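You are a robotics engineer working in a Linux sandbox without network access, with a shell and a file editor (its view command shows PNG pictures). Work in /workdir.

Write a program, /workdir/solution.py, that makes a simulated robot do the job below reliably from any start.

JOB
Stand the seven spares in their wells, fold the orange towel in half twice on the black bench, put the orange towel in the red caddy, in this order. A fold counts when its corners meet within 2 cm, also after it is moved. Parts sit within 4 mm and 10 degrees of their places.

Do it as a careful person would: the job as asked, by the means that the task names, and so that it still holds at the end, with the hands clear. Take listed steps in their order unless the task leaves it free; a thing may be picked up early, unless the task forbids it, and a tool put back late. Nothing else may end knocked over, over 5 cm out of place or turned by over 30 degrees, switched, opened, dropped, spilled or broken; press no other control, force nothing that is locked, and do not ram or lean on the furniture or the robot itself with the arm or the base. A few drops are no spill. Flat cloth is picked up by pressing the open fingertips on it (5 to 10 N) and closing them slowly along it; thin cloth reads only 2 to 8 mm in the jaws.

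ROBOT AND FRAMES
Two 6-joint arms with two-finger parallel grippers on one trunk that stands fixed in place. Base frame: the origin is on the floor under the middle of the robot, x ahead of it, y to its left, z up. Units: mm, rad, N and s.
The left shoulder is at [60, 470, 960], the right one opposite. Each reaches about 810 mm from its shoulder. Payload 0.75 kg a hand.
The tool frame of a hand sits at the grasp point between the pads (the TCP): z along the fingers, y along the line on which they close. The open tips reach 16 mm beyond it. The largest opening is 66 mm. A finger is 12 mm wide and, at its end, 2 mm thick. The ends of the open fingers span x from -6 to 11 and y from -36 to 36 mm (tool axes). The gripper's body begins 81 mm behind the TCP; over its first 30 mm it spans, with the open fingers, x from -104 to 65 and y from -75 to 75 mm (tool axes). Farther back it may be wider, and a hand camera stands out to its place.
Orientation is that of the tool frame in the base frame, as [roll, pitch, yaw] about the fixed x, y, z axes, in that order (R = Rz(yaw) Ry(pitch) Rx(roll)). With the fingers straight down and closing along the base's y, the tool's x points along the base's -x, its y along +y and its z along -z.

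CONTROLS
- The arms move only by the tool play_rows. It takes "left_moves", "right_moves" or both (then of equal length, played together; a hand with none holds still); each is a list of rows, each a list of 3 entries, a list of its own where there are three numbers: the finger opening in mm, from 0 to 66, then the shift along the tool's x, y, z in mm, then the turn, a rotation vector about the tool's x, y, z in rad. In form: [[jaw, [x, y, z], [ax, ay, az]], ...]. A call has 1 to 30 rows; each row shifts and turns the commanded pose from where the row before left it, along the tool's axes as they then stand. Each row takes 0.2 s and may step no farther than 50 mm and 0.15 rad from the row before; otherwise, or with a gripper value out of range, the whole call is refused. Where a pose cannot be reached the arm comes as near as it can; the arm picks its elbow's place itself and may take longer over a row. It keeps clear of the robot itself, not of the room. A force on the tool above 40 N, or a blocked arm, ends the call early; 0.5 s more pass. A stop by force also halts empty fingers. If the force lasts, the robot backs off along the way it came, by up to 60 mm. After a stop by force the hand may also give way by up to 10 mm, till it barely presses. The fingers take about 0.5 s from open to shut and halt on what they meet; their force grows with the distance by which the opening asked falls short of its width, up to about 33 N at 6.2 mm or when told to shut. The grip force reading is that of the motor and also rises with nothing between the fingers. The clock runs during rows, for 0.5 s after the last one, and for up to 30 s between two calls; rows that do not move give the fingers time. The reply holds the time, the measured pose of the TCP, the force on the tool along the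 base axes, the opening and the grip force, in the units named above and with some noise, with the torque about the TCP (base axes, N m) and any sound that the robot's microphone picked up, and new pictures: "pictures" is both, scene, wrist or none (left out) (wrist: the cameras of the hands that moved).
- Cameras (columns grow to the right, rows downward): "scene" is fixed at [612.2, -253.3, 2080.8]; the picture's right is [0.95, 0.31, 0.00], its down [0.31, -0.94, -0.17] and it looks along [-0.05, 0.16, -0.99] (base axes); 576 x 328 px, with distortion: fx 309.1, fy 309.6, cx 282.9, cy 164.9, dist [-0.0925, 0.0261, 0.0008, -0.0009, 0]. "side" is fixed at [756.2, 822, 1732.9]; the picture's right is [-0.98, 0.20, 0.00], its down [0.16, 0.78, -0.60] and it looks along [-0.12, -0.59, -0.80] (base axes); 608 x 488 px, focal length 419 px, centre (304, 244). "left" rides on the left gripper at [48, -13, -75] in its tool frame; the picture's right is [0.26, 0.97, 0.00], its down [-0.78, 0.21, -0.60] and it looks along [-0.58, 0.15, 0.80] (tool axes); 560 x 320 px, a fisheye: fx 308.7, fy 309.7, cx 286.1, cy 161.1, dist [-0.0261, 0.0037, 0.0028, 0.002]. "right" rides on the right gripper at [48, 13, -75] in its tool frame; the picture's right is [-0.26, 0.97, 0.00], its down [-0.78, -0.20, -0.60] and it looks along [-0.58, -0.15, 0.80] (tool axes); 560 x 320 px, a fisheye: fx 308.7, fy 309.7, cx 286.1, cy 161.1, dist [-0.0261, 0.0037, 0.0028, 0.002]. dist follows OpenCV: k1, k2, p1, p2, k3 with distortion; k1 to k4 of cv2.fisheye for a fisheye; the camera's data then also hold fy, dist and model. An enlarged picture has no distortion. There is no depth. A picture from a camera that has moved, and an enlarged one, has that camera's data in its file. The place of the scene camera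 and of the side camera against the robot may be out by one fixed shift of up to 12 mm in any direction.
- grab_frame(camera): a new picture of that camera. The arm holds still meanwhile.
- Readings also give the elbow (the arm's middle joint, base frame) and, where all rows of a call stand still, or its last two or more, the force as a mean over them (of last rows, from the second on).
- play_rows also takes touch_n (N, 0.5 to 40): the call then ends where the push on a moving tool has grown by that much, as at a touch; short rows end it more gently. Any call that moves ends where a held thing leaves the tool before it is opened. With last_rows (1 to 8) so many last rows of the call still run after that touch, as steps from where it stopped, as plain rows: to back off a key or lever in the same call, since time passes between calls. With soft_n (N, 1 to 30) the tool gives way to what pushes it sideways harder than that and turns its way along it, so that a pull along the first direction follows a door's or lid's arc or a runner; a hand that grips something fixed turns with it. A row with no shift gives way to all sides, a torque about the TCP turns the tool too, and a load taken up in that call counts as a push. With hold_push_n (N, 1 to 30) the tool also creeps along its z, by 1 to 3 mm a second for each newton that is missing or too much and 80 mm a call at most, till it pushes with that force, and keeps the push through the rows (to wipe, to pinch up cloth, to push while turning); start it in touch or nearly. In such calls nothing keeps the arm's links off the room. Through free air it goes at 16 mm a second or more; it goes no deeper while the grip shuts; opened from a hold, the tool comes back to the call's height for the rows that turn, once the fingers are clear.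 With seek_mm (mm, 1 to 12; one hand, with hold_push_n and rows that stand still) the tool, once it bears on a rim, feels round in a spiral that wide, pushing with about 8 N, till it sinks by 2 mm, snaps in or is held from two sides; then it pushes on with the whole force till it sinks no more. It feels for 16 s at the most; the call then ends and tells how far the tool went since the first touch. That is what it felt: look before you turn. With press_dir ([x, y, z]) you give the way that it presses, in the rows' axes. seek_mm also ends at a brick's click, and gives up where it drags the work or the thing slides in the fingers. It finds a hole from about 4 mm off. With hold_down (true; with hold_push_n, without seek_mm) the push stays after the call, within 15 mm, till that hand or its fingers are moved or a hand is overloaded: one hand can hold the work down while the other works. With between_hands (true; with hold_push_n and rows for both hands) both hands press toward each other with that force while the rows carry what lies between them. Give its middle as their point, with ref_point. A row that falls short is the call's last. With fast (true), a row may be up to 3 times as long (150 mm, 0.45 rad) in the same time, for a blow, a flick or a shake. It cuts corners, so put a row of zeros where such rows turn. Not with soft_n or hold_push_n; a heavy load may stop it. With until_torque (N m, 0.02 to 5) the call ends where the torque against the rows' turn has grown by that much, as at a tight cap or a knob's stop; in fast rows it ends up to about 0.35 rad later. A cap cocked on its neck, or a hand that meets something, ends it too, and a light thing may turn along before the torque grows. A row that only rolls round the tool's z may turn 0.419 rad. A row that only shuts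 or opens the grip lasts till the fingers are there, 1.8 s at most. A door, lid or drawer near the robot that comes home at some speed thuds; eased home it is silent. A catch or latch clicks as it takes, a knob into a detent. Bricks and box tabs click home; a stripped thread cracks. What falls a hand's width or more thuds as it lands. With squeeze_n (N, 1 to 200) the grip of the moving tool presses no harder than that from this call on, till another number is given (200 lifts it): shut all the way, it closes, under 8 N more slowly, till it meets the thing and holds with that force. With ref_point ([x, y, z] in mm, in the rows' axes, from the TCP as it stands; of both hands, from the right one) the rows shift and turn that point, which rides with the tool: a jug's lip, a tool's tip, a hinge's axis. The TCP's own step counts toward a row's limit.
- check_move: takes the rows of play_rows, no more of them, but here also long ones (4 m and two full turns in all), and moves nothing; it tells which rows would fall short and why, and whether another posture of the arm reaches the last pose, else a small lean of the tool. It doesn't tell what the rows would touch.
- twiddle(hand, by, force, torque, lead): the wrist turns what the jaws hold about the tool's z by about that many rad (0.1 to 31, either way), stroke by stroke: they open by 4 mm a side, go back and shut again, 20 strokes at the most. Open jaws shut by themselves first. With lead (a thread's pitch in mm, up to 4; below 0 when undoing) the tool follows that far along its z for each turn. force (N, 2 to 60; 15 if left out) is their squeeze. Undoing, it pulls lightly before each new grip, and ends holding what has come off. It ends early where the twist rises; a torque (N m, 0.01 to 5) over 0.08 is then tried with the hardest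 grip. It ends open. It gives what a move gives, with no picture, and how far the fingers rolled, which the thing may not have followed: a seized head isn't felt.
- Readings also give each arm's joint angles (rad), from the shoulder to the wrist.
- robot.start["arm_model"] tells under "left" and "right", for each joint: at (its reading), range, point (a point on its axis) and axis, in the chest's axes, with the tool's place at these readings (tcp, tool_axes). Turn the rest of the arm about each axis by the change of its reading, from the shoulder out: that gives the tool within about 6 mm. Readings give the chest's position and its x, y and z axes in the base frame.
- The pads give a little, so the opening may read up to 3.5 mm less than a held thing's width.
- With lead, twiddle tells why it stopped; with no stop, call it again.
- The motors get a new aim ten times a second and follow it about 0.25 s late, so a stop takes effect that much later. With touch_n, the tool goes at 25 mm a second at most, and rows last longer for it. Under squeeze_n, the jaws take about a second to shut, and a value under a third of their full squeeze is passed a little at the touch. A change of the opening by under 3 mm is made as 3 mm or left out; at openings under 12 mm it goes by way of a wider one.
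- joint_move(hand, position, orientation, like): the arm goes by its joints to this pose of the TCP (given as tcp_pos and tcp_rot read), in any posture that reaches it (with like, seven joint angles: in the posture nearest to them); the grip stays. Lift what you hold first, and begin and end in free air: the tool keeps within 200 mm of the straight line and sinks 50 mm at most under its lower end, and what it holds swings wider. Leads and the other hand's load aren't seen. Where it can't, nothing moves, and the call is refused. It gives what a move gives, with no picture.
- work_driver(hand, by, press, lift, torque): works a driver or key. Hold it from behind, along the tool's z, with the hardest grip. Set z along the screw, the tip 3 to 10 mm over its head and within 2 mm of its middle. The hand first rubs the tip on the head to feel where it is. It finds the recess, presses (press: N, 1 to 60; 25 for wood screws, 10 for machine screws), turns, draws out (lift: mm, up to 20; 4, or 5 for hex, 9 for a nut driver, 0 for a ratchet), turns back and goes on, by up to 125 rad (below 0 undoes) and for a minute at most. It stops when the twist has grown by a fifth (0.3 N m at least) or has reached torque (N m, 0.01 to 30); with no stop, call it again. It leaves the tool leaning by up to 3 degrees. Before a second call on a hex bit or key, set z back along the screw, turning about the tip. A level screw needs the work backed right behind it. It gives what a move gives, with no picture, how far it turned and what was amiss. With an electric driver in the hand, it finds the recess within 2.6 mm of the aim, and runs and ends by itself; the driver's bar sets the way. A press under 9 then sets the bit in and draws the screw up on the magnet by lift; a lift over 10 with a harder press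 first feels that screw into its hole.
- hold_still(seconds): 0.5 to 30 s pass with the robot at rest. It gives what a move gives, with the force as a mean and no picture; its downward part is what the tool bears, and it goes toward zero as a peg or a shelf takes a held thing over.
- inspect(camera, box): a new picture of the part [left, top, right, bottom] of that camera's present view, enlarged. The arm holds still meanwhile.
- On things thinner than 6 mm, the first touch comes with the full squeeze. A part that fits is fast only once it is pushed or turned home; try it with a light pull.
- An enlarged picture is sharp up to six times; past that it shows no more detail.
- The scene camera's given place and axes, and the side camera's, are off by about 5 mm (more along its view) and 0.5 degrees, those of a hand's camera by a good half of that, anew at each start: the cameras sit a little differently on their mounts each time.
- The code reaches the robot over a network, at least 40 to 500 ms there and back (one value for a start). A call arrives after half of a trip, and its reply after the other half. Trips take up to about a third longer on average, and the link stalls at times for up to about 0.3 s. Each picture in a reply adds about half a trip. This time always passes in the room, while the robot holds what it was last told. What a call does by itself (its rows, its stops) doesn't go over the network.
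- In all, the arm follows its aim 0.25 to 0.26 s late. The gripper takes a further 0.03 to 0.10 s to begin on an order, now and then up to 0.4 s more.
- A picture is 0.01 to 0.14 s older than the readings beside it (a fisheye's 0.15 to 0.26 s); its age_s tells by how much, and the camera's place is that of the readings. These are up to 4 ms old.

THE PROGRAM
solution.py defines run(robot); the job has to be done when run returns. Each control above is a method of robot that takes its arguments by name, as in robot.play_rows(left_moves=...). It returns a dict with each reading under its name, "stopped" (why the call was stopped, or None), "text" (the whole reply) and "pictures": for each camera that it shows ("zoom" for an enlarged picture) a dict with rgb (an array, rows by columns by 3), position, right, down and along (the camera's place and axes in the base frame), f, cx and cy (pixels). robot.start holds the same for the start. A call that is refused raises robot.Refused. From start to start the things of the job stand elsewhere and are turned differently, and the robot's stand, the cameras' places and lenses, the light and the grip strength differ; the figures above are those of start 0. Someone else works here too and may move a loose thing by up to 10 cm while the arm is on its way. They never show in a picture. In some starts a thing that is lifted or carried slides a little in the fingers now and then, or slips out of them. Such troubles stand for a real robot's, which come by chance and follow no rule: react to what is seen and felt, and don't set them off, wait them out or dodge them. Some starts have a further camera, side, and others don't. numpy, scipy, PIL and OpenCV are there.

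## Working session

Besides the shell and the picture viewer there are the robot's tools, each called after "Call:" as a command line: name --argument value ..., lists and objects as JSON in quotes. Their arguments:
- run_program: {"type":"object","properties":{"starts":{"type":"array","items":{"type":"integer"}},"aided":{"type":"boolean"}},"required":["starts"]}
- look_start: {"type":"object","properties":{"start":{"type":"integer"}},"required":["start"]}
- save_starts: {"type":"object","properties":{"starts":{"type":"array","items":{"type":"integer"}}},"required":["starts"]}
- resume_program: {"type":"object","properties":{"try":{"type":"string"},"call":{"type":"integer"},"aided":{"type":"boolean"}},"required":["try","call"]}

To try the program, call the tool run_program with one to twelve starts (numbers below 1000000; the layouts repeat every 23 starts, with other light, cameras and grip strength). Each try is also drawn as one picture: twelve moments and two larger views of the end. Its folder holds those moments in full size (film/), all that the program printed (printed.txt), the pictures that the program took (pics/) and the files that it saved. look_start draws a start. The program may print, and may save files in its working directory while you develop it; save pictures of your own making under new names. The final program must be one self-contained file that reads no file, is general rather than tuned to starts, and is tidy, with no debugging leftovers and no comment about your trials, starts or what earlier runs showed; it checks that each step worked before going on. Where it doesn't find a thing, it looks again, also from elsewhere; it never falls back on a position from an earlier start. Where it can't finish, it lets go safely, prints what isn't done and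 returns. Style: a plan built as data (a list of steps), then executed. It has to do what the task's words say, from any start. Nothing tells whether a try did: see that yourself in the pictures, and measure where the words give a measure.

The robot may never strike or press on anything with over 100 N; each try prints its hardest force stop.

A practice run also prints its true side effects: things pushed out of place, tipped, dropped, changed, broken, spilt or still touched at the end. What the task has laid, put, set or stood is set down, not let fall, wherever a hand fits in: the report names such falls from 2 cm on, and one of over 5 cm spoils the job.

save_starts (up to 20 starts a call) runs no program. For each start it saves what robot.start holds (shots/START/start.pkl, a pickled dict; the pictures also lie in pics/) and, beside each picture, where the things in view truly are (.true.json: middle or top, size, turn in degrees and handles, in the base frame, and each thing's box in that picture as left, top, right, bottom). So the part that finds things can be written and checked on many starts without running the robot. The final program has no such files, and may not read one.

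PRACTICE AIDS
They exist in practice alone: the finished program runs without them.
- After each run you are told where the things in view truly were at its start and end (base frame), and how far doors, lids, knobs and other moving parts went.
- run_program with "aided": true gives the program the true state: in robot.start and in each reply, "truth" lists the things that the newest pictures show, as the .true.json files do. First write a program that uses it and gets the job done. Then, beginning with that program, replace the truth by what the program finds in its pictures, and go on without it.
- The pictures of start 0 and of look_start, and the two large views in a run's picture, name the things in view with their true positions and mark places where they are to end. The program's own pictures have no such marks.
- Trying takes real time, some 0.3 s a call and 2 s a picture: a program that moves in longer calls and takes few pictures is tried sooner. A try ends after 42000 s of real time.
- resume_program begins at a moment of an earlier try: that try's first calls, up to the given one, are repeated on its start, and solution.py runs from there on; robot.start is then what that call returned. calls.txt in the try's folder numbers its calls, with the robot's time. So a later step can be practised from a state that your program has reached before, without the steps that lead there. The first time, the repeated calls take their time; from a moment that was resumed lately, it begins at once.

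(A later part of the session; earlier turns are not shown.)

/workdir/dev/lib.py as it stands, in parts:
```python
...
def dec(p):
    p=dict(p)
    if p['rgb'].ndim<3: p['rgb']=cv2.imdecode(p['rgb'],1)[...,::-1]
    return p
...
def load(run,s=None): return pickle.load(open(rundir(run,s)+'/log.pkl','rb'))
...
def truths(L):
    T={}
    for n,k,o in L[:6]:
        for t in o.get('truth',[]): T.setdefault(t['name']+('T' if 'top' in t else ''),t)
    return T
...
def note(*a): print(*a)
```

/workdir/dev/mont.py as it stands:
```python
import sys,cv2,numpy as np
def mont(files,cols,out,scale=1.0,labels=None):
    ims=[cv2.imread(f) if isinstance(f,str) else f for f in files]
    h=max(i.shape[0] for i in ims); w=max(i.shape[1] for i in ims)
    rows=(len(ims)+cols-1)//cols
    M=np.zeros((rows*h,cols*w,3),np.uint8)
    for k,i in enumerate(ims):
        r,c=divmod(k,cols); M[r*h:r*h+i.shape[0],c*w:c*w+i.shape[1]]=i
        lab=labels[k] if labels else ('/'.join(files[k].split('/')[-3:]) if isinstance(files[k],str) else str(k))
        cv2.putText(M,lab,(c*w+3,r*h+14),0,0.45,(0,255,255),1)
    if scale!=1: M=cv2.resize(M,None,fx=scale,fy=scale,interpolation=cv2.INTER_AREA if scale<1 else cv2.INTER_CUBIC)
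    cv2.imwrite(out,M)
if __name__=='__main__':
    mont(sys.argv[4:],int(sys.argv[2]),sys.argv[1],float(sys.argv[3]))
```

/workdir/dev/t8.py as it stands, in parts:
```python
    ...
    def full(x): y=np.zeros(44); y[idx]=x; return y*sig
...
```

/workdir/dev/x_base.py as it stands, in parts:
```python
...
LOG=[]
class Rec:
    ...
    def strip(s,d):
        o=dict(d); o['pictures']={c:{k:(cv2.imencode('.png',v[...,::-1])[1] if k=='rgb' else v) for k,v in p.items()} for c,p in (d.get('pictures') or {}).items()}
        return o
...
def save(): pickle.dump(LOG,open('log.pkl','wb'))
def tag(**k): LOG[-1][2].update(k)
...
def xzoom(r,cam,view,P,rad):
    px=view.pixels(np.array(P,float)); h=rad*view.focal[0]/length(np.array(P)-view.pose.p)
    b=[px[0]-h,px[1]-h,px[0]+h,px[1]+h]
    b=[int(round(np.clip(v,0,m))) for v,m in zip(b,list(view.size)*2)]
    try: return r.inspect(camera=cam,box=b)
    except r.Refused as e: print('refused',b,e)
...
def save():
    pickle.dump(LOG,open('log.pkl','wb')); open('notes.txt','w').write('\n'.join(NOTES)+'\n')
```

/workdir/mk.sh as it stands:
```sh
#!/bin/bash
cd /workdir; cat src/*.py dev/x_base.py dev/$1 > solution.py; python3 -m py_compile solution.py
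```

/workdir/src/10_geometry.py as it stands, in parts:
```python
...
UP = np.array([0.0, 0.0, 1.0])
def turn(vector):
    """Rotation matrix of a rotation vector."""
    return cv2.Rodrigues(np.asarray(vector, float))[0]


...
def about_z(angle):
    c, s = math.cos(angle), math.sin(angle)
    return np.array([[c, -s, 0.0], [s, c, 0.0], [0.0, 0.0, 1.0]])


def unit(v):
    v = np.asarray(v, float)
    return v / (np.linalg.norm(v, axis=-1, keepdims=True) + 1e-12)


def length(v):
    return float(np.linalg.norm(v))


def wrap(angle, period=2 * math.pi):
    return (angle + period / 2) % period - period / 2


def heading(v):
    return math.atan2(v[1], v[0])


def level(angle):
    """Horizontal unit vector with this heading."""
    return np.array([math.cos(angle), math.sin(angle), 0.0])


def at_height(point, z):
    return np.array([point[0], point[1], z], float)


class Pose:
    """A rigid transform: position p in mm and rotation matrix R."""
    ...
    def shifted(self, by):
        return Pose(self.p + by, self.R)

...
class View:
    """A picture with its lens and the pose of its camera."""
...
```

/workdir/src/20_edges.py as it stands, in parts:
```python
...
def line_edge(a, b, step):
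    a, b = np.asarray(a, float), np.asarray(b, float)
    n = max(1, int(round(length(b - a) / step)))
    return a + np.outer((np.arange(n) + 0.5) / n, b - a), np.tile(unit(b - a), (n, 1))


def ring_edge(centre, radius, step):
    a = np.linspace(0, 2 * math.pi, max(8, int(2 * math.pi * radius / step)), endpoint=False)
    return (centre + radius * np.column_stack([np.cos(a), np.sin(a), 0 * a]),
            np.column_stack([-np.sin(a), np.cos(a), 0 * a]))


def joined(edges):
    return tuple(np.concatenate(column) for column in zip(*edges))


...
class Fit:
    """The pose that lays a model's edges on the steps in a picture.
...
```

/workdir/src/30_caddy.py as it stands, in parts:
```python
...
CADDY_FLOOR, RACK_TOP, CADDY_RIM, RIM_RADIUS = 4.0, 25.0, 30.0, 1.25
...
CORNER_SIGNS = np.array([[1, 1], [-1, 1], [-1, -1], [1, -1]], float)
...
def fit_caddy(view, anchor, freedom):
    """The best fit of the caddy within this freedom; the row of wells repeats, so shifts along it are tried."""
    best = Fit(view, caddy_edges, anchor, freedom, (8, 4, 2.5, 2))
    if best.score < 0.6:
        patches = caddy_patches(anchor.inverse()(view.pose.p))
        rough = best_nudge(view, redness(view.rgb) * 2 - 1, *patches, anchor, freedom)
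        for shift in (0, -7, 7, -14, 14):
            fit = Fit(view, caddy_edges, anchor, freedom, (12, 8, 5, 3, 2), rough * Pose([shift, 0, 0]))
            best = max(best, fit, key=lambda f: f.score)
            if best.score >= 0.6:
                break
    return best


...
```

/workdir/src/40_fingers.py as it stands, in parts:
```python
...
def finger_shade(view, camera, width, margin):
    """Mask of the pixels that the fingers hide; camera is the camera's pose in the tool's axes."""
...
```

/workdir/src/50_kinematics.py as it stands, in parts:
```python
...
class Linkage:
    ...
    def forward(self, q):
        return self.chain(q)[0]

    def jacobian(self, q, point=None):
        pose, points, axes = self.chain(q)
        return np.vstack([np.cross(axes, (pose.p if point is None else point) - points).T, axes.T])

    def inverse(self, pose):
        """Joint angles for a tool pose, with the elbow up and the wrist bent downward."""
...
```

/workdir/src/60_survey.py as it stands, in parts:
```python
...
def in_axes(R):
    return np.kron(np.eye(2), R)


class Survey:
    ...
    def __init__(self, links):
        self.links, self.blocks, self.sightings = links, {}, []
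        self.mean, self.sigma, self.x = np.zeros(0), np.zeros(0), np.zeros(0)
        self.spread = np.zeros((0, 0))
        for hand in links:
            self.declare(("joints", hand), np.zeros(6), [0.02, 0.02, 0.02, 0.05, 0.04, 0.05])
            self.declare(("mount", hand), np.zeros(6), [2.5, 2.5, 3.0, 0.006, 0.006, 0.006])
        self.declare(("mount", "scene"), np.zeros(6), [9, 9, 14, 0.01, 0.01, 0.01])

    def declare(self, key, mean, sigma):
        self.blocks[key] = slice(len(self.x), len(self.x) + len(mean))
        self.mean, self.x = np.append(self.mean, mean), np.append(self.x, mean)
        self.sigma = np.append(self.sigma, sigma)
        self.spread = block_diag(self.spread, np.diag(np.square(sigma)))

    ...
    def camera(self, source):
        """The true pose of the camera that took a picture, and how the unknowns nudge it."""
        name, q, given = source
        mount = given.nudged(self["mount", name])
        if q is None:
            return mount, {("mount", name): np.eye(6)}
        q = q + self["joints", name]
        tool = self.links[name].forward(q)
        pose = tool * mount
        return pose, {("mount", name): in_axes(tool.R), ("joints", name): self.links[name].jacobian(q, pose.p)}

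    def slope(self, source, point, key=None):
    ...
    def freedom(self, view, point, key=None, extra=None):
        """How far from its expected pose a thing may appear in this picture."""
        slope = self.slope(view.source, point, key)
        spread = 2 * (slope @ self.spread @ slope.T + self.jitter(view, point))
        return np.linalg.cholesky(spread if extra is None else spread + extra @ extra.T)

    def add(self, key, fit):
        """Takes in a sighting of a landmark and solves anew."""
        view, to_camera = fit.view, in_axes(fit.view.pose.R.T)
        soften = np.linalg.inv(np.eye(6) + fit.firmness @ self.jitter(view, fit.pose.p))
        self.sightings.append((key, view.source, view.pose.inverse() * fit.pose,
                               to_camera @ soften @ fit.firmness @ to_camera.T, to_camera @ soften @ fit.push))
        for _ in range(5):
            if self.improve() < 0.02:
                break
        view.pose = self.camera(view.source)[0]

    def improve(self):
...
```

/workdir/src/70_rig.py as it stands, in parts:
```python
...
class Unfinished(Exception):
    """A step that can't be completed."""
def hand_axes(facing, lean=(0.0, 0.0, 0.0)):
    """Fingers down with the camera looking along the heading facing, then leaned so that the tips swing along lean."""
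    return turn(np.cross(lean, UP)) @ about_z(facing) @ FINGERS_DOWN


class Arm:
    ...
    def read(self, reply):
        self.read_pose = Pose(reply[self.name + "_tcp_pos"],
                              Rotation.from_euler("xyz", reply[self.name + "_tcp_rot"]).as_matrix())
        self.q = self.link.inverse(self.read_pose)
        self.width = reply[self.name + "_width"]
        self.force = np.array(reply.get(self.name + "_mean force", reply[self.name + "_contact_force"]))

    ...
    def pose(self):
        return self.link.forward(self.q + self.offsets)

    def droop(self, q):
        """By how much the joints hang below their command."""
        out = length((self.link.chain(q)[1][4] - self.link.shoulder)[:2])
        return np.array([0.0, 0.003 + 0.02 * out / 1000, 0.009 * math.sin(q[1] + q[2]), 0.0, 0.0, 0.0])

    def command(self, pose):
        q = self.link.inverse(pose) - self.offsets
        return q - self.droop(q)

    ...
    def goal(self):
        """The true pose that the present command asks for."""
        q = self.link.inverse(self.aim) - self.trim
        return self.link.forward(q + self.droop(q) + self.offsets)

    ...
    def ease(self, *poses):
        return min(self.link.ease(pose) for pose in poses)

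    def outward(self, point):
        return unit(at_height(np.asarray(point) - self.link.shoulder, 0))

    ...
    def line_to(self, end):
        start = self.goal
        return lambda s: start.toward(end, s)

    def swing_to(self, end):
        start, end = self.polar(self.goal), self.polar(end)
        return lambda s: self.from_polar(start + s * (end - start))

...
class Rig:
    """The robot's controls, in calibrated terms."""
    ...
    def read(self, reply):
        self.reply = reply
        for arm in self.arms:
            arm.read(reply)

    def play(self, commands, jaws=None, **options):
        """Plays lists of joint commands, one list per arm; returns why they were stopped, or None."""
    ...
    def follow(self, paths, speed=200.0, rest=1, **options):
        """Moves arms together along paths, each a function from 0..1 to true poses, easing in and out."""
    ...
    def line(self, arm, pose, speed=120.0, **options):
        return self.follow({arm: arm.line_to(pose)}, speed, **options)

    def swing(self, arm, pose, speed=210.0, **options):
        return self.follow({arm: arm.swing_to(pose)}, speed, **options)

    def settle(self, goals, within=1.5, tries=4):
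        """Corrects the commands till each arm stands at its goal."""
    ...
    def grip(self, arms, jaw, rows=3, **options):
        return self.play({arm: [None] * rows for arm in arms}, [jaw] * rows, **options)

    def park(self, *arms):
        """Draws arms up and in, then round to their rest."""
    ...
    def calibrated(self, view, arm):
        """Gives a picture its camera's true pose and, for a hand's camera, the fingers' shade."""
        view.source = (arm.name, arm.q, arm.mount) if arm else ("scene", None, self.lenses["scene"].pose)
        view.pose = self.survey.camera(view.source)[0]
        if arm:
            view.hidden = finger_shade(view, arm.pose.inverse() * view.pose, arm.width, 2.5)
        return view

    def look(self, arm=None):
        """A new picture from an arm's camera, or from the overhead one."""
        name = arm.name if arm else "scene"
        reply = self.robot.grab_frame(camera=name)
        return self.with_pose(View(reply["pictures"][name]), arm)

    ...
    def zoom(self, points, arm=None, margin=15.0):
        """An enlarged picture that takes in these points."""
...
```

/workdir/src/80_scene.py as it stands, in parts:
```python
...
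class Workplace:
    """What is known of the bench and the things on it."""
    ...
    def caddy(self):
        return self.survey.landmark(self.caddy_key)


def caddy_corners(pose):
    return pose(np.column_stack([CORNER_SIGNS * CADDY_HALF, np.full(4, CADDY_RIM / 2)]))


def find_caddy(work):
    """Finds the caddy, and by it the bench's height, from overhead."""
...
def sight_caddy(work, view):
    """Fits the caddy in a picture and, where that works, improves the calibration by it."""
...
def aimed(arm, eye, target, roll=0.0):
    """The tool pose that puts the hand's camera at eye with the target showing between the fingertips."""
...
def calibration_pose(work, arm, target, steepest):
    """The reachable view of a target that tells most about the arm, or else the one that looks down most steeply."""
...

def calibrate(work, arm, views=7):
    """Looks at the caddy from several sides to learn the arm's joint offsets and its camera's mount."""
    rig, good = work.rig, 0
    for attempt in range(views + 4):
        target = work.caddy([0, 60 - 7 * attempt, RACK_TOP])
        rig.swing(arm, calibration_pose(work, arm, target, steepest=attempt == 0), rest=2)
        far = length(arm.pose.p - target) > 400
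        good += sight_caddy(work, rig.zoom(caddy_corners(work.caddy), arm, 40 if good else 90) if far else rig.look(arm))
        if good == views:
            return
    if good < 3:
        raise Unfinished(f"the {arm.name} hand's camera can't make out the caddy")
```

```bash
cd /workdir; cat runs/008*/notes.txt | cut -c1-160
```

```text
[4] [ 449.8 -444.6  741. ][ 0.   0.  -4.1]
[6] caddy right 0.60 0.83 1.48 True
[8] caddy right 0.66 0.86 5.88 True
[10] caddy right 0.54 0.61 1.98 True
[12] caddy right 0.64 0.68 1.97 True
[14] caddy right 0.62 0.30 2.47 True
[16] caddy right 0.68 0.37 3.39 True
[18] caddy right 0.65 0.47 2.21 True
[18] [ 451.8 -436.1  731.9][ 0.  0. -4.]
[18] (joints right) (-1.58 1.22 -0.06 3.10 0.32 -2.73) (0.46 0.27 0.24 0.11 0.20 0.44)
[18] (mount right) (-2.07 0.55 2.05 0.10 0.17 -0.06) (0.60 0.85 1.27 0.11 0.10 0.34)
[18] (mount scene) (0.47 5.07 -6.97 0.65 0.13 0.11) (5.51 6.09 4.18 0.21 0.22 0.43)
[20] caddy right 0.70 0.83 3.36 True
[22] caddy right 0.74 0.74 1.13 True
[24] caddy right 0.72 0.48 0.63 True
[26] caddy right 0.74 0.77 0.72 True
[28] caddy right 0.73 0.83 0.54 True
[30] caddy right 0.76 0.40 0.46 True
[32] caddy right 0.73 0.80 0.43 True
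[32] [ 446.3 -433.2  740.3][ 0.   0.  -4.3]
[32] (joints right) (-1.33 0.00 0.64 3.54 0.75 -2.37) (0.43 0.12 0.15 0.05 0.14 0.37)
[32] (mount right) (-0.38 1.07 0.08 0.22 -0.13 -0.05) (0.39 0.57 0.82 0.07 0.06 0.34)
[32] (mount scene) (-1.90 7.04 0.69 0.63 0.19 -0.13) (5.48 6.01 3.76 0.21 0.22 0.41)
[36] caddy left 0.20 1.00 1.02 False
[38] caddy left 0.67 1.00 0.77 True
[40] caddy left 0.72 0.99 1.29 True
[42] caddy left 0.68 1.00 2.80 True
[44] caddy left 0.72 1.00 1.16 True
[46] caddy left 0.68 1.00 0.78 True
[48] caddy left 0.66 1.00 1.01 True
[50] caddy left 0.72 1.00 0.91 True
[50] [ 447.  -433.9  746. ][ 0.   0.  -4.1]
[50] (joints left) (-0.55 -0.09 0.15 1.65 1.16 -0.17) (0.05 0.11 0.12 0.05 0.06 0.35)
[50] (mount left) (-1.70 -2.99 2.32 -0.05 0.06 0.05) (0.59 0.48 0.83 0.06 0.05 0.34)
[50] (mount scene) (-1.80 7.50 5.96 0.61 0.22 0.02) (5.02 4.56 3.62 0.21 0.22 0.10)
[52] caddy left 0.72 0.99 0.73 True
[54] caddy left 0.64 1.00 0.55 True
[56] caddy left 0.70 1.00 0.56 True
[58] caddy left 0.65 1.00 0.47 True
[60] caddy left 0.69 1.00 0.45 True
[62] caddy left 0.67 1.00 0.37 True
[64] caddy left 0.66 1.00 0.29 True
[64] [ 447.  -433.9  746.5][ 0.   0.  -4.1]
[64] (joints left) (-0.54 -0.06 0.09 1.65 1.18 -0.16) (0.05 0.09 0.09 0.04 0.05 0.34)
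[64] (mount left) (-1.98 -3.12 1.98 -0.05 0.08 0.06) (0.49 0.40 0.68 0.04 0.04 0.34)
[64] (mount scene) (-1.79 7.58 6.39 0.61 0.22 0.04) (5.01 4.54 3.60 0.21 0.22 0.10)
[66] 4.68
[4] [ 160.1 -976.   735.7][  0.    0.  -47.9]
[6] caddy right 0.66 0.94 0.75 True
[8] caddy right 0.70 0.74 1.09 True
[10] caddy right 0.74 0.58 0.89 True
[12] caddy right 0.76 0.52 0.52 True
[15] caddy right 0.75 0.54 0.53 True
[17] caddy right 0.74 0.41 0.38 True
[19] caddy right 0.76 0.47 0.38 True
[19] [ 158.3 -977.4  741.5][  0.    0.  -47.7]
[19] (joints right) (-0.40 -0.00 0.29 1.45 0.46 1.78) (0.48 0.21 0.26 0.07 0.15 0.40)
[19] (mount right) (3.71 2.07 -0.52 0.14 0.03 0.01) (0.38 0.47 1.10 0.08 0.08 0.34)
[19] (mount scene) (-0.73 -0.40 5.15 0.01 -0.08 0.14) (6.63 6.00 3.59 0.24 0.29 0.45)
[21] caddy right 0.65 0.92 0.41 True
[23] caddy right 0.76 0.55 0.57 True
[26] caddy right 0.76 0.54 0.20 True
[29] caddy right 0.76 0.54 0.22 True
[32] caddy right 0.76 0.50 0.51 True
[34] caddy right 0.74 0.41 0.41 True
[36] caddy right 0.77 0.47 0.52 True
[36] [ 158.1 -977.4  741.9][  0.    0.  -47.7]
[36] (joints right) (-0.41 -0.02 0.28 1.44 0.49 1.78) (0.47 0.16 0.19 0.05 0.11 0.38)
[36] (mount right) (3.73 2.09 -0.76 0.14 0.04 0.01) (0.29 0.40 0.81 0.06 0.06 0.34)
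[36] (mount scene) (-0.77 -0.35 5.54 0.01 -0.08 0.14) (6.62 5.99 3.43 0.24 0.29 0.45)
[38] 2.46
[4] [ 468.7 -329.8  735.8][0. 0. 1.]
[6] caddy right 0.66 0.89 1.81 True
[8] caddy right 0.66 0.88 0.64 True
[10] caddy right 0.68 0.71 0.78 True
[12] caddy right 0.69 0.51 0.78 True
[14] caddy right 0.65 0.85 1.26 True
[16] caddy right 0.66 0.84 0.71 True
[18] caddy right 0.67 0.37 0.46 True
[18] [ 464.9 -341.   736.9][0.  0.  0.8]
[18] (joints right) (1.15 0.29 -0.12 -4.67 -1.55 -2.96) (0.51 0.13 0.16 0.06 0.13 0.38)
[18] (mount right) (1.50 1.21 -2.82 0.24 -0.18 -0.06) (0.53 0.74 0.87 0.09 0.07 0.34)
[18] (mount scene) (-2.27 -6.17 -0.24 -0.19 -0.09 -0.27) (5.88 5.66 3.51 0.25 0.25 0.48)
[20] caddy right 0.68 0.85 0.68 True
[22] caddy right 0.67 0.79 0.94 True
[24] caddy right 0.68 0.55 0.60 True
[26] caddy right 0.67 0.85 1.10 True
[28] caddy right 0.67 0.85 0.93 True
[30] caddy right 0.69 0.38 0.37 True
[32] caddy right 0.67 0.82 0.71 True
[32] [ 463.5 -339.6  737.4][0.  0.  0.7]
[32] (joints right) (1.35 0.15 -0.03 -4.63 -1.50 -2.69) (0.50 0.10 0.13 0.04 0.12 0.37)
[32] (mount right) (1.51 2.06 -2.96 0.33 -0.12 -0.07) (0.46 0.60 0.75 0.07 0.06 0.34)
[32] (mount scene) (-2.90 -5.09 0.65 -0.16 -0.07 -0.35) (5.87 5.63 3.41 0.25 0.25 0.48)
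[36] caddy left 0.72 0.97 1.22 True
[38] caddy left 0.73 1.00 1.18 True
[40] caddy left 0.70 0.99 0.81 True
[42] caddy left 0.69 0.94 0.38 True
[44] caddy left 0.72 0.91 1.08 True
[46] caddy left 0.70 0.97 0.63 True
[48] caddy left 0.71 1.00 0.75 True
[48] [ 461.9 -334.7  737.7][0.  0.  1.4]
[48] (joints left) (0.99 -0.09 -0.04 -1.64 1.19 0.24) (0.05 0.11 0.11 0.06 0.06 0.35)
[48] (mount left) (0.34 -1.13 -4.79 0.07 -0.03 0.02) (0.48 0.47 0.87 0.06 0.06 0.34)
[48] (mount scene) (-5.82 -4.38 1.92 -0.13 0.03 0.38) (5.55 5.59 3.23 0.25 0.24 0.11)
[50] caddy left 0.72 0.98 0.22 True
[52] caddy left 0.68 0.94 0.21 True
[54] caddy left 0.68 0.94 0.23 True
[56] caddy left 0.70 0.96 0.55 True
[58] caddy left 0.70 0.94 0.25 True
[60] caddy left 0.73 0.89 0.57 True
[62] caddy left 0.69 0.92 0.19 True
[62] [ 461.9 -334.7  737.7][0.  0.  1.4]
[62] (joints left) (0.98 -0.08 -0.04 -1.65 1.18 0.25) (0.04 0.09 0.10 0.05 0.04 0.35)
[62] (mount left) (0.28 -1.13 -4.94 0.05 -0.03 0.02) (0.38 0.40 0.78 0.05 0.05 0.34)
[62] (mount scene) (-5.79 -4.33 1.91 -0.13 0.03 0.37) (5.55 5.59 3.21 0.25 0.24 0.11)
[64] 3.90
```

```bash
cd /workdir; python3 - <<'E'
def sub(f,a,b):
    s=open(f).read(); assert s.count(a)==1,(f,a,s.count(a)); open(f,'w').write(s.replace(a,b))
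sub('src/30_caddy.py','''    if best.score < 0.6:
        patches''','''    if best.score < 0.6 or length(freedom[:3]) > 12:
        patches''')
sub('src/30_caddy.py','''        for shift in (0, -7, 7, -14, 14):
            fit = Fit(view, caddy_edges, anchor, freedom, (12, 8, 5, 3, 2), rough * Pose([shift, 0, 0]))
            best = max(best, fit, key=lambda f: f.score)
            if best.score >= 0.6:
                break
    return best
''','''        for shift in (0, -7, 7, -14, 14):
            fit = Fit(view, caddy_edges, anchor, freedom, (12, 8, 5, 3, 2), rough * Pose([shift, 0, 0]))
            best = max(best, fit, key=lambda f: f.score)
        best = max(best, Fit(view, caddy_edges, anchor, freedom, (12, 8, 5, 3, 2), best.pose), key=lambda f: f.score)
    return best
''')
sub('src/60_survey.py','''            self.declare(("mount", hand)''','''            self.declare(("base", hand), np.zeros(3), [3.0, 3.0, 2.0])
            self.declare(("mount", hand)''')
sub('src/60_survey.py','''        return pose, {("mount", name): in_axes(tool.R), ("joints", name): self.links[name].jacobian(q, pose.p)}
''','''        return pose.shifted(self["base", name]), {("mount", name): in_axes(tool.R), ("base", name): np.eye(6, 3),
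                                                  ("joints", name): self.links[name].jacobian(q, pose.p)}
''')
sub('src/60_survey.py','''        for _ in range(5):
            if self.improve() < 0.02:
                break
        view.pose = self.camera(view.source)[0]
''','''        self.solve()
        self.refresh(view)

    def refresh(self, view):
        view.pose = self.camera(view.source)[0]
        return view

    def withdraw(self, view):
        """Forgets what was seen in this picture."""
        self.sightings = [sighting for sighting in self.sightings if sighting[1] is not view.source]
        self.solve()

    def solve(self):
        for _ in range(6):
            if self.improve() < 0.02:
                break
''')
sub('src/70_rig.py','''        return self.link.forward(self.q + self.offsets)
''','''        return self.link.forward(self.q + self.offsets).shifted(self.survey["base", self.name])

    def joints_for(self, pose):
        """What the joints read when the tool truly stands at this pose."""
        return self.link.inverse(pose.shifted(-self.survey["base", self.name])) - self.offsets
''')
sub('src/70_rig.py','''        q = self.link.inverse(pose) - self.offsets
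''','''        q = self.joints_for(pose)
''')
sub('src/70_rig.py','''self.link.forward(q + self.droop(q) + self.offsets)''','''self.link.forward(q + self.droop(q) + self.offsets).shifted(self.survey["base", self.name])''')
sub('src/70_rig.py','''        view.pose = self.survey.camera(view.source)[0]
''','''        self.survey.refresh(view)
''')
s=open('src/80_scene.py').read(); a=s.index('def calibrate(')
open('src/80_scene.py','w').write(s[:a]+'''def calibrate(work, arm, count=7):
    """Looks at the caddy from several sides to learn the arm's joint offsets and its camera's mount."""
    rig, views = work.rig, []
    for attempt in range(count + 4):
        target = work.caddy([0, 60 - 7 * attempt, RACK_TOP])
        rig.swing(arm, calibration_pose(work, arm, target, steepest=attempt == 0), rest=2)
        far = length(arm.pose.p - target) > 400
        view = rig.zoom(caddy_corners(work.caddy), arm, 40 if views else 90) if far else rig.look(arm)
        if sight_caddy(work, view):
            views.append(view)
        if len(views) == count:
            break
    if len(views) < 4:
        raise Unfinished(f"the {arm.name} hand's camera can't make out the caddy")
    for view in views:
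        work.survey.withdraw(view)
        sight_caddy(work, work.survey.refresh(view))


''')
E
cat > dev/ed.py <<'E'
def sub(f,a,b):
    f=find(f); s=open(f).read(); assert s.count(a)==1,(f,a[:80],s.count(a)); open(f,'w').write(s.replace(a,b))
def find(f):
    import glob
    return f if '/' in f else glob.glob('/workdir/src/'+f+'*')[0]
def swap(f,name,new):
    """replace top-level def/class, or 'Class.method'"""
    import ast
    f=find(f); s=open(f).read(); body=ast.parse(s).body
    for part in name.split('.'):
        node=[n for n in body if getattr(n,'name',None)==part][0]; body=node.body
    L=s.split('\n'); a=min([node.lineno]+[d.lineno for d in node.decorator_list])-1; b=node.end_lineno
    if not new:
        while b<len(L)-1 and not L[b].strip(): b+=1
    open(f,'w').write('\n'.join(L[:a]+(new.rstrip('\n').lstrip('\n').split('\n') if new else [])+L[b:]))
E
cat > dev/x_towel.py <<'E'
def xreach(arm,p,facing,extra=0):
    out=arm.outward(p)
    for t in np.arange(0,1.4,.02):
        T=Pose(p,hand_axes(facing,out*t))
        if arm.ease(T)>0.08+extra: return T
    raise Unfinished('reach %s'%p)
def xfacing(arm,p,closing):
    b=heading(arm.outward(p)); return b+wrap(closing+math.pi/2-b,math.pi)
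def xtowel(w,label=''):
    r=w.rig.robot
    t=truths(r.last).get('orange towel') or w.tw
    w.rig.zoom(np.array(t['centre']),margin=270); t=truths(LOG[-1][2])['orange towel']; w.tw=t; tag(what='show')
    if 'side' in w.rig.lenses: xzoom(r,'side',w.rig.lenses['side'],t['centre'],260); tag(what='show')
    c=np.array(t['own_corners']); note(label,c.astype(int).tolist(),{k:v for k,v in t.items() if k not in('own_corners','corners','name','centre')}); return c
def st(w,arm,label): note(label,arm.name,arm.pose.p-[0,0,w.bench],'goal',arm.goal.p-[0,0,w.bench],'F',arm.force,'w',arm.width,w.rig.reply[arm.name+'_grasp_force'],w.rig.reply['stopped'],w.rig.reply['clock'])
def xpinch(w,goals,jaw=40,push=7):
    rig=w.rig; arms=list(goals)
    for a in arms: a.jaw=jaw
    rig.follow({a:a.swing_to(T.shifted(UP*150)) for a,T in goals.items()})
    rig.follow({a:a.line_to(T.shifted(UP*12)) for a,T in goals.items()})
    rig.settle({a:T.shifted(UP*12) for a,T in goals.items()})
    for a in arms: st(w,a,'hover')
    rig.play({a:[None]*12 for a in arms},hold_push_n=push)
    for a in arms: st(w,a,'press')
    jaws=list(np.linspace(jaw,0,10))+[0,0]
    rig.play({a:[None]*len(jaws) for a in arms},jaws,hold_push_n=push,pictures='wrist'); tag(what='show')
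    for a in arms: st(w,a,'closed')
    note(rig.reply['text'][-300:])
E
cat > dev/x5.py <<'E'
exec(open('/workdir/dev/x_towel.py').read())
def xfold(w,arm,a,b,closing,height):
    rig=w.rig
    f=xfacing(arm,(a+b)/2,closing)
    xpinch(w,{arm:xreach(arm,at_height(a,w.bench+18),f)})
    def path(s):
        t=s*math.pi
        return xreach(arm,at_height((a+b)/2+(a-b)/2*math.cos(t),w.bench+20+12*s+height*math.sin(t)),f)
    rig.line(arm,path(.08)); st(w,arm,'up')
    rig.follow({arm:lambda s:path(.08+s*.42)},100,pictures='wrist'); tag(what='show'); st(w,arm,'mid'); xtowel(w,'mid')
    rig.follow({arm:lambda s:path(.5+s*.5)},100,pictures='wrist'); tag(what='show'); st(w,arm,'end'); rig.settle({arm:path(1)}); xtowel(w,'end')
    rig.grip([arm],40); rig.line(arm,path(1).shifted(UP*120)); rig.park(arm)
def run(robot):
    r=Rec(robot)
    try:
        w=Workplace(r); S=w.survey; rig=w.rig; L,R=w.arms; w.tw=truths(robot.start)['orange towel']
        find_caddy(w); calibrate(w,R,6); note(w.caddy); rig.park(R)
        c=xtowel(w,'start')
        a,b=(c[2]+c[3])/2,(c[0]+c[1])/2; d=unit(b-a)
        xfold(w,R,a+d*20,b-d*20,heading(d),150)
        c2=xtowel(w,'fold1')
        a,b=c[1]-d*100,c[0]-d*100; e=unit(b-a)
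        xfold(w,R,a+e*12,b-e*12,heading(e),90)
        c2=xtowel(w,'fold2')
    finally: save()
E
cat > dev/show.py <<'E'
from lib import *
run,s=sys.argv[1],sys.argv[2]; a=int(sys.argv[3]) if len(sys.argv)>3 else 0; b=int(sys.argv[4]) if len(sys.argv)>4 else 9999
mode=sys.argv[5] if len(sys.argv)>5 else 'show'
L=load(run,s); ims=[];lab=[]; n=-1
for nm,k,o in L:
    n+=nm!='check_move'
    if a<=n<=b and (mode!='show' or o.get('what')=='show'):
        for c,p in o['pictures'].items():
            cam=k.get('camera',c)
            if mode not in('show','all') and cam not in mode: continue
            im=dec(p)['rgb'][...,::-1]; f=min(400/im.shape[1],270/im.shape[0]); ims.append(cv2.resize(im,None,fx=f,fy=f,interpolation=cv2.INTER_AREA)); lab.append(f'{n} {cam}')
print(len(ims),'wall',sum(o.get('wall',0) for _,_,o in L))
mont(ims[:24],4,'/workdir/view/a.png',labels=lab)
E
./mk.sh x5.py
```

```text
(no output)
```

Call:
run_program --starts '[21]' --aided true

```text
start 21: the program ran to its end; ended at 145 s after 65 calls; force stops 0; side effects: none; picture: runs/009_start21/film.png
truly, at the start (base frame, mm): grease pot middle [740.0, -719.0, 765.0], turned -93.0 degrees; small descaler bottle middle [846.0, -398.0, 783.0], turned -75.0 degrees; yellow thermostat carton middle [714.0, -605.0, 776.0], turned -38.0 degrees; drain valve middle [633.0, -463.0, 769.0], turned -102.0 degrees; anode rod middle [544.0, -411.0, 790.0], turned -165.0 degrees; sealant stick middle [799.0, -594.0, 777.0], turned -132.0 degrees; blue lamp carton middle [548.0, -491.0, 769.0], turned 73.0 degrees; orange towel middle [447.0, -698.0, 746.0], its own corners [[216.0, -754.0, 744.0], [398.0, -928.0, 746.0], [673.0, -639.0, 744.0], [497.0, -471.0, 744.0]],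 97% lying open; black bench top [518.0, -836.0, 741.0], turned -138.0 degrees; red caddy top [134.0, -1003.0, 745.0], turned -138.0 degrees; red caddy middle [161.0, -978.0, 756.0], turned -138.0 degrees
truly, at the end (base frame, mm): grease pot middle [740.0, -719.0, 765.0], turned -93.0 degrees; small descaler bottle middle [846.0, -398.0, 783.0], turned -75.0 degrees; yellow thermostat carton middle [714.0, -605.0, 776.0], turned -38.0 degrees; drain valve middle [633.0, -463.0, 769.0], turned -102.0 degrees; anode rod middle [544.0, -411.0, 790.0], turned -165.0 degrees; sealant stick middle [799.0, -594.0, 777.0], turned -132.0 degrees; blue lamp carton middle [548.0, -491.0, 769.0], turned 73.0 degrees; orange towel middle [333.0, -732.0, 763.0], its own corners [[220.0, -754.0, 744.0], [260.0, -767.0, 749.0], [284.0, -740.0, 759.0], [358.0, -721.0, 757.0]], 22% lying open; black bench top [518.0, -836.0, 741.0], turned -138.0 degrees; red caddy top [134.0, -1003.0, 745.0], turned -138.0 degrees
```

```bash
cd /workdir; grep -v caddy runs/009*/notes.txt | cut -c1-220; python3 dev/show.py 9 21
```

```text
[16] [ 158.2 -977.6  740.5][  0.    0.  -47.7]
[20] start ((216 -754 744) (398 -928 746) (673 -639 744) (497 -471 744)) {'top_z': 759.0, 'lies_open': 0.97}
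[26] hover right [ 571.3 -569.5   29.3] goal [ 571.8 -564.    31.8] F [ 3.8 -0.5 -1.9] w 40.10 0.00 None 66.50
[27] press right [ 575.3 -570.4   17.8] goal [ 575.4 -570.5   17.7] F [-0.9  0.5  3.2] w 40.30 0.70 None 69.50
[28] closed right [ 575.1 -576.2   17.6] goal [ 575.2 -576.2   17.6] F [-4.6  0.7  8.2] w 7.80 22.70 None 73.70
[28] grasp_force: 22.7
right_joint angles: [-0.195, 0.85, 0.0, 1.26, -0.028, 0.998, 0.552]
right_elbow: [320.0, -521.1, 1113.1]
right joints allow a turn about the tool's z of: [2.443, -3.491]
chest position: [-0.2, 0.1, 960.1]
chest axes: [[1.0, 0.0, 0.0002], [0.0, 1.0, -0.0001], [-0.0002, 0.0001, 1.0]]
[29] up right [ 563.7 -573.1   43.6] goal [ 567.4 -573.5   58.3] F [ 4.8 -1.8 -1.8] w 7.60 22.60 None 75.30
[30] mid right [ 446.1 -695.   163. ] goal [ 446.2 -698.1  176. ] F [ 3.8 -2.  -0.8] w 7.60 22.80 None 79.00
[32] mid ((220 -754 744) (401 -926 747) (513 -692 828) (463 -651 803)) {'top_z': 904.0, 'lies_open': 0.56}
[33] end right [ 320.4 -823.7   24.5] goal [ 321.2 -826.8   32. ] F [1.2 0.5 2.4] w 7.60 22.60 None 83.10
[37] end ((220 -754 744) (401 -926 747) (416 -854 759) (363 -722 758)) {'top_z': 778.0, 'lies_open': 0.47}
[43] fold1 ((220 -754 744) (401 -926 747) (417 -855 759) (363 -721 756)) {'top_z': 778.0, 'lies_open': 0.47}
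[49] hover right [ 460.3 -848.3   29.2] goal [ 463.2 -850.9   47.2] F [ 1.5 -1.4 -1.7] w 39.50 0.00 None 111.70
[50] press right [ 464.3 -852.3   18.1] goal [ 464.4 -852.2   18.1] F [-3.   2.8  2.8] w 40.70 3.10 None 114.70
[51] closed right [ 465.9 -853.9   21. ] goal [ 466.  -853.8   21. ] F [-2.2  2.8  8.6] w 5.90 19.70 None 122.90
[51] asp_force: 19.7
right_joint angles: [-0.75, 0.946, 0.0, 1.051, -0.024, 1.091, -1.597]
right_elbow: [263.1, -660.0, 1087.0]
right joints allow a turn about the tool's z of: [4.538, -1.396]
chest position: [-0.1, 0.2, 960.1]
chest axes: [[1.0, 0.0, 0.0001], [0.0, 1.0, -0.0002], [-0.0001, 0.0002, 1.0]]
[52] up right [ 454.4 -843.    29.6] goal [ 456.5 -845.3   43.3] F [ 3.2 -3.9 -1.4] w 2.50 32.80 None 124.50
[53] mid right [ 375.8 -769.1  106.7] goal [ 376.8 -769.1  116. ] F [ 3.1 -2.4 -1.3] w 2.50 33.40 None 127.40
[55] mid ((220 -754 744) (309 -819 792) (353 -802 809) (363 -721 757)) {'top_z': 835.0, 'lies_open': 0.32}
[56] end right [ 293.1 -691.1   29.5] goal [ 294.5 -690.4   32. ] F [-1.4  0.7  9.5] w 2.50 32.90 None 130.50
[59] end ((220 -754 744) (260 -766 750) (287 -738 750) (352 -717 757)) {'top_z': 798.0, 'lies_open': 0.21}
[65] fold2 ((220 -754 744) (260 -767 749) (284 -740 759) (358 -721 757)) {'top_z': 803.0, 'lies_open': 0.22}
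20 wall 178.2023150920868
```

View /workdir/view/a.png

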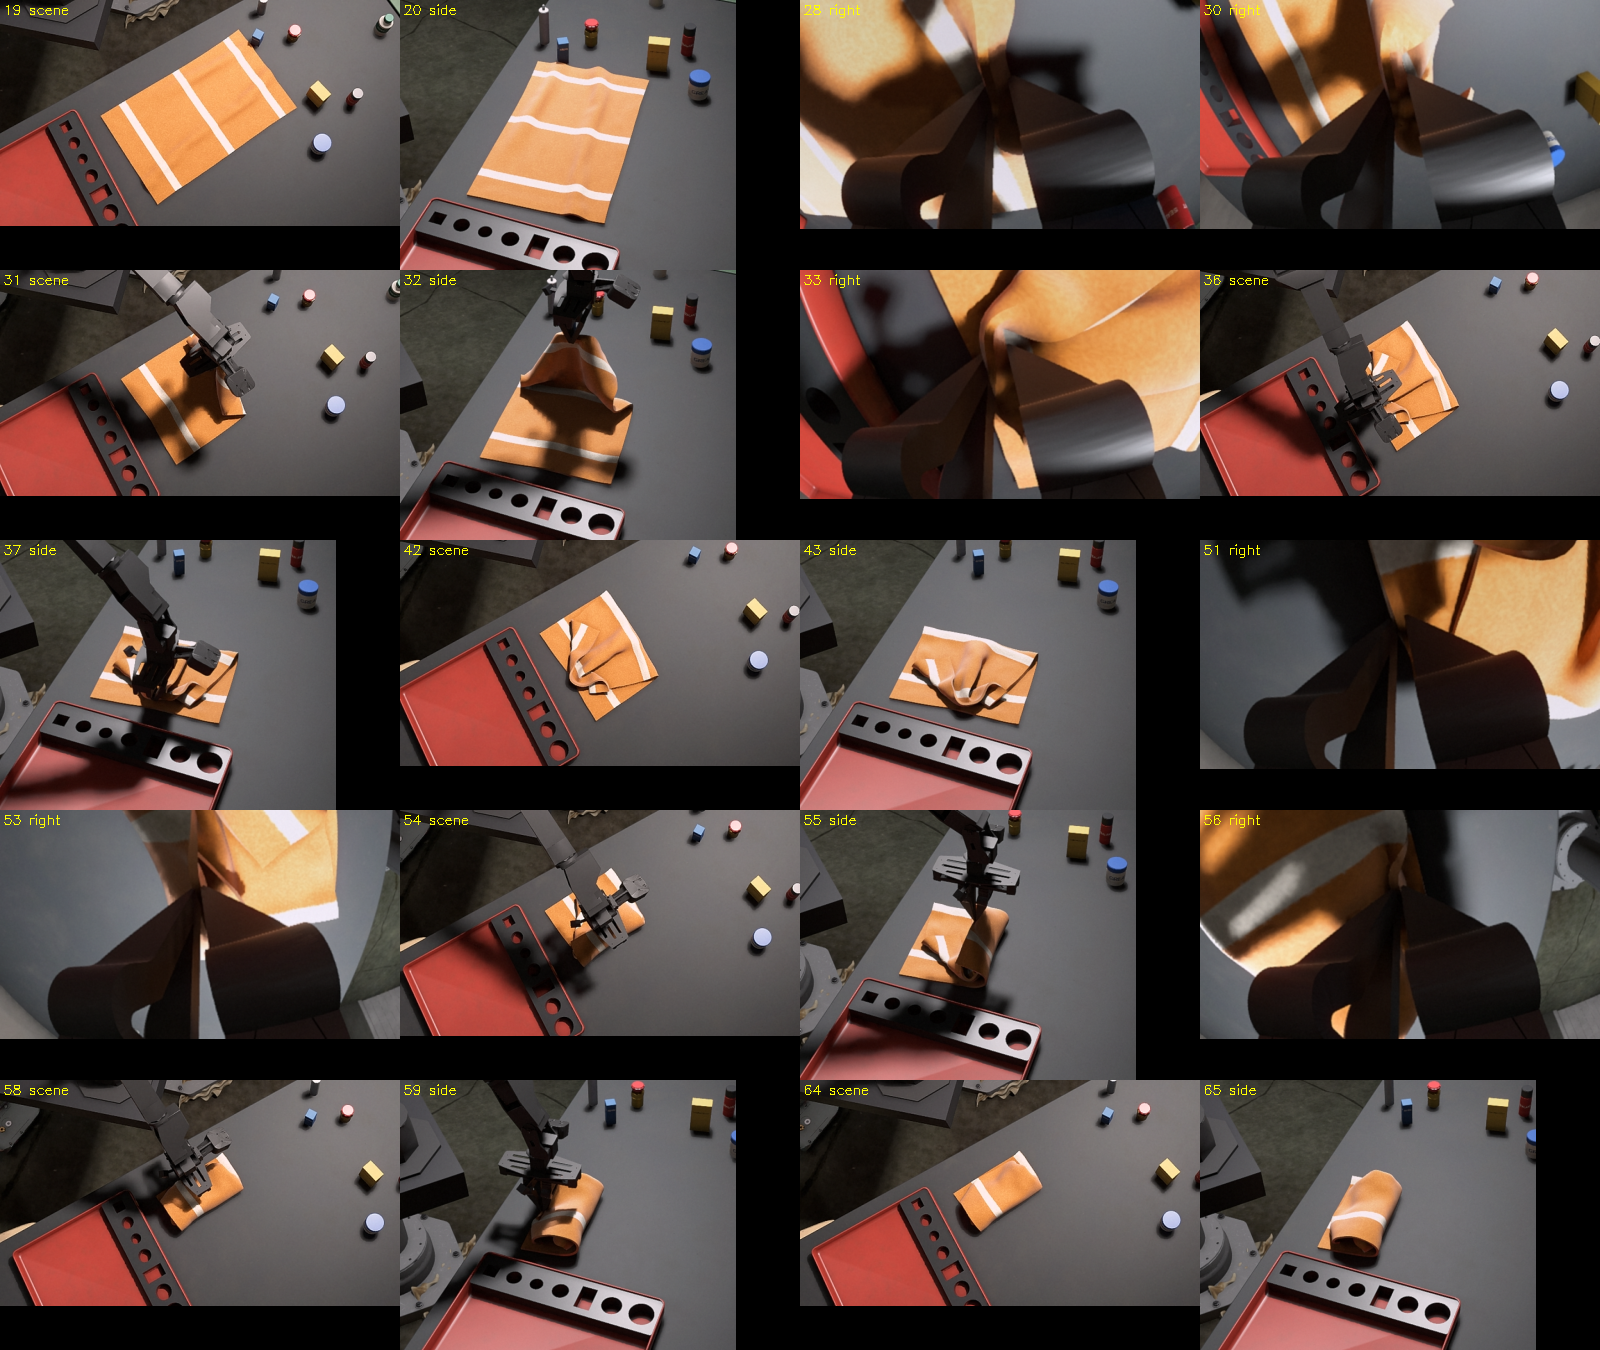

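```bash
cd /workdir; cat > src/35_spares.py <<'E'
# ---------------------------------------------------------------- the spares
# A spare's axes: origin in the middle of its foot, z toward its top.

COLOURS = ("blue", "green", "red", "yellow", "pale", "grey")


class Shape:
    """A spare's looks: edges to fit, and surface spots with their colours."""

    def facing(self, points, eye):
        """Which surface points the shape itself doesn't hide from the eye."""
        ray = points[:, None] + unit(eye - points)[:, None] * np.array([1, 2, 4, 7, 10, 14, 19, 25, 33, 44.0])[:, None]
        return ~self.inside(ray).any(axis=1)

    def edges(self, eye):
        points, tangents = joined([self.creases] + self.flanks(eye))
        shown = self.facing(points, eye)
        return points[shown], tangents[shown]

    def patches(self, eye):
        """The spots in sight, their colours and their shares of the outline's area."""
        points, areas, colours = self.spots
        share = np.maximum(np.sum(areas * unit(eye - points), axis=1), 0) * self.facing(points, eye)
        return points[share > 0], colours[share > 0], share[share > 0] / share.sum()

    def lying(self, roll, lift):
        return Pose([-self.height / 2, 0, lift], turn([0, math.pi / 2, 0]) @ about_z(roll))


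class Turned(Shape):
    """A round spare. Each band is (low z, high z, low radius, high radius, colour of its side, colour of its top)."""

    round = True

    def __init__(self, grip_height, *bands):
        self.bands, self.grip_height = bands, grip_height
        self.height, self.radius = bands[-1][1], max(band[2] for band in bands)
        self.half = np.full(2, self.radius)
        rings = {(z, r) for low, high, r0, r1, _, _ in bands for z, r in ((low, r0), (high, r1))}
        self.creases = joined([ring_edge([0, 0, z], r, 3.0) for z, r in sorted(rings)])
        spots = []
        for (low, high, r0, r1, side, top), above in zip(bands, [band[2] for band in bands[1:]] + [0]):
            spots += self.band_spots((r0, low), (r1, high), side)
            if top:
                spots += self.band_spots((r1, high), (above, high), top)
        self.spots = joined(spots + self.band_spots((0, 0), (bands[0][2], 0), bands[0][4]))
        self.stances = {"standing": [Pose()], "lying": [self.lying(0, self.radius)],
                        "upside down": [Pose([0, 0, self.height], turn([0, math.pi, 0]))]}

    @staticmethod
    def band_spots(start, end, colour):
        spots = []
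        profile, _ = line_edge(start, end, 6)
        dr, dz = np.subtract(end, start) / len(profile)
        for r, z in profile:
            points, tangents = ring_edge([0, 0, z], r, 7)
            areas = (np.cross(tangents, UP) * dz - UP * dr) * 2 * math.pi * r / len(points)
            spots.append((points, areas, np.full(len(points), COLOURS.index(colour))))
        return spots

    def inside(self, points):
        radius = np.interp(points[..., 2], [z for band in self.bands for z in band[:2]],
                           [r for band in self.bands for r in band[2:4]], 0, 0)
        return np.hypot(points[..., 0], points[..., 1]) < radius - 0.15

    def flanks(self, eye):
        lines, away = [], max(length(eye[:2]), 1e-6)
        for low, high, r0, r1, _, _ in self.bands:
            cosine = (r0 + (r1 - r0) * (eye[2] - low) / (high - low)) / away
            if abs(cosine) < 0.9:
                for side in (-1, 1):
                    out = level(heading(eye) + side * math.acos(cosine))
                    lines.append(line_edge(out * r0 + UP * low, out * r1 + UP * high, 3.0 * length(eye) / away))
        return lines


class Carton(Shape):
    """A box-shaped spare of one colour."""

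    round = False

    def __init__(self, grip_height, sides, height, colour):
        self.half, self.height, self.grip_height = np.array(sides) / 2, height, grip_height
        self.radius = length(self.half)
        foot = np.column_stack([CORNER_SIGNS * self.half, np.zeros(4)])
        top = foot + UP * height
        self.creases = joined([line_edge(a, b, 3.0) for i in range(4)
                               for a, b in ((foot[i - 1], foot[i]), (top[i - 1], top[i]), (foot[i], top[i]))])
        faces = [(foot[i - 1], foot[i] - foot[i - 1], UP * height) for i in range(4)]
        faces += [(top[2], top[3] - top[2], top[1] - top[2]), (foot[2], foot[1] - foot[2], foot[3] - foot[2])]
        grid = np.array(list(itertools.product((0.12, 0.37, 0.63, 0.88), repeat=2)))
        self.spots = joined([(corner + grid @ [a, b], np.tile(np.cross(a, b) / 16, (16, 1)),
                              np.full(16, COLOURS.index(colour))) for corner, a, b in faces])
        self.stances = {"standing": [Pose()], "upside down": [],
                        "lying": [self.lying(0, self.half[0]), self.lying(math.pi / 2, self.half[1])][:len(set(sides))]}

    def inside(self, points):
        return np.all(np.abs(points - UP * self.height / 2) < np.append(self.half, self.height / 2) - 0.05, axis=-1)

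    def flanks(self, eye):
        return []


SPARES = {
    "grease pot": Turned(40, (0, 37, 21, 21, "grey", None), (37, 48, 21, 21, "blue", "blue")),
    "descaler bottle": Turned(48, (0, 22, 17, 17, "grey", None), (22, 46, 17, 17, "green", None),
                              (46, 56, 17, 17, "grey", None), (56, 68, 17, 9, "pale", None),
                              (68, 84, 10.5, 10.5, "green", "green")),
    "thermostat carton": Carton(48, (26, 44), 70, "yellow"),
    "drain valve": Turned(42, (0, 26, 14, 14, "yellow", None), (26, 36, 15.2, 15.2, "yellow", "yellow"),
                          (36, 47, 8, 8, "yellow", None), (47, 56, 15, 15, "red", "red")),
    "anode rod": Turned(54, (0, 85, 11, 11, "grey", "pale"), (85, 97, 3, 3, "grey", "pale")),
    "sealant stick": Turned(46, (0, 52, 13, 13, "red", None), (52, 72, 12.4, 12.4, "grey", "grey")),
    "lamp carton": Carton(42, (22, 22), 55, "blue"),
}


E
cat >> dev/x_base.py <<'E'
TN={'grease pot':'grease pot','descaler bottle':'small descaler bottle','thermostat carton':'yellow thermostat carton','drain valve':'drain valve','anode rod':'anode rod','sealant stick':'sealant stick','lamp carton':'blue lamp carton'}
def tspare(T,n):
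    t=T[TN[n]]; return Pose(t['centre'][:2]+[t['foot_top_z'][0]],about_z(np.radians(t['yaw']+90)))
E
tail -3 dev/x_base.py >> dev/lib.py
cat > dev/x6.py <<'E'
def run(robot):
    r=Rec(robot)
    try:
        w=Workplace(r); S=w.survey; rig=w.rig; L,R=w.arms; T=truths(robot.start)
        find_caddy(w); calibrate(w,L,6); note(w.caddy)
        for n in SPARES:
            P=tspare(T,n); k=0
            for az in (0,.7,-.7,1.4,-1.4,2,-2):
                eye=P.p+UP*185-level(heading(L.outward(P.p))+az)*290
                pose=aimed(L,eye,P.p+UP*60)
                if L.ease(pose)<0.05 or eye[0]<230: continue
                rig.swing(L,pose.shifted(UP*60)); rig.line(L,pose,rest=3); rig.zoom(P([[0,0,0],[0,0,SPARES[n].height]]),L,25); tag(what=n); rig.line(L,pose.shifted(UP*60)); k+=1
                if k==2: break
        pickle.dump((S.blocks,S.x),open('survey.pkl','wb'))
    finally: save()
E
cat >> dev/x_base.py <<'E'
_wp=Rig.with_pose
def _wp2(self,view,arm):
    v=_wp(self,view,arm); tag(vpose=(v.pose.p,v.pose.R),arm=arm and arm.name,tool=arm and (arm.pose.p,arm.pose.R),width=arm and arm.width,bench=self.survey.bench if 'bench' in self.survey.blocks else None); return v
Rig.with_pose=_wp2
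E
cat >> dev/lib.py <<'E'
def lview(o):
    v=View(dec(list(o['pictures'].values())[0])); v.pose=Pose(*o['vpose'])
    if o['arm']: v.hidden=finger_shade(v,Pose(*o['tool']).inverse()*v.pose,o['width'],2.5)
    return v
E
./mk.sh x6.py
```

```text
(no output)
```

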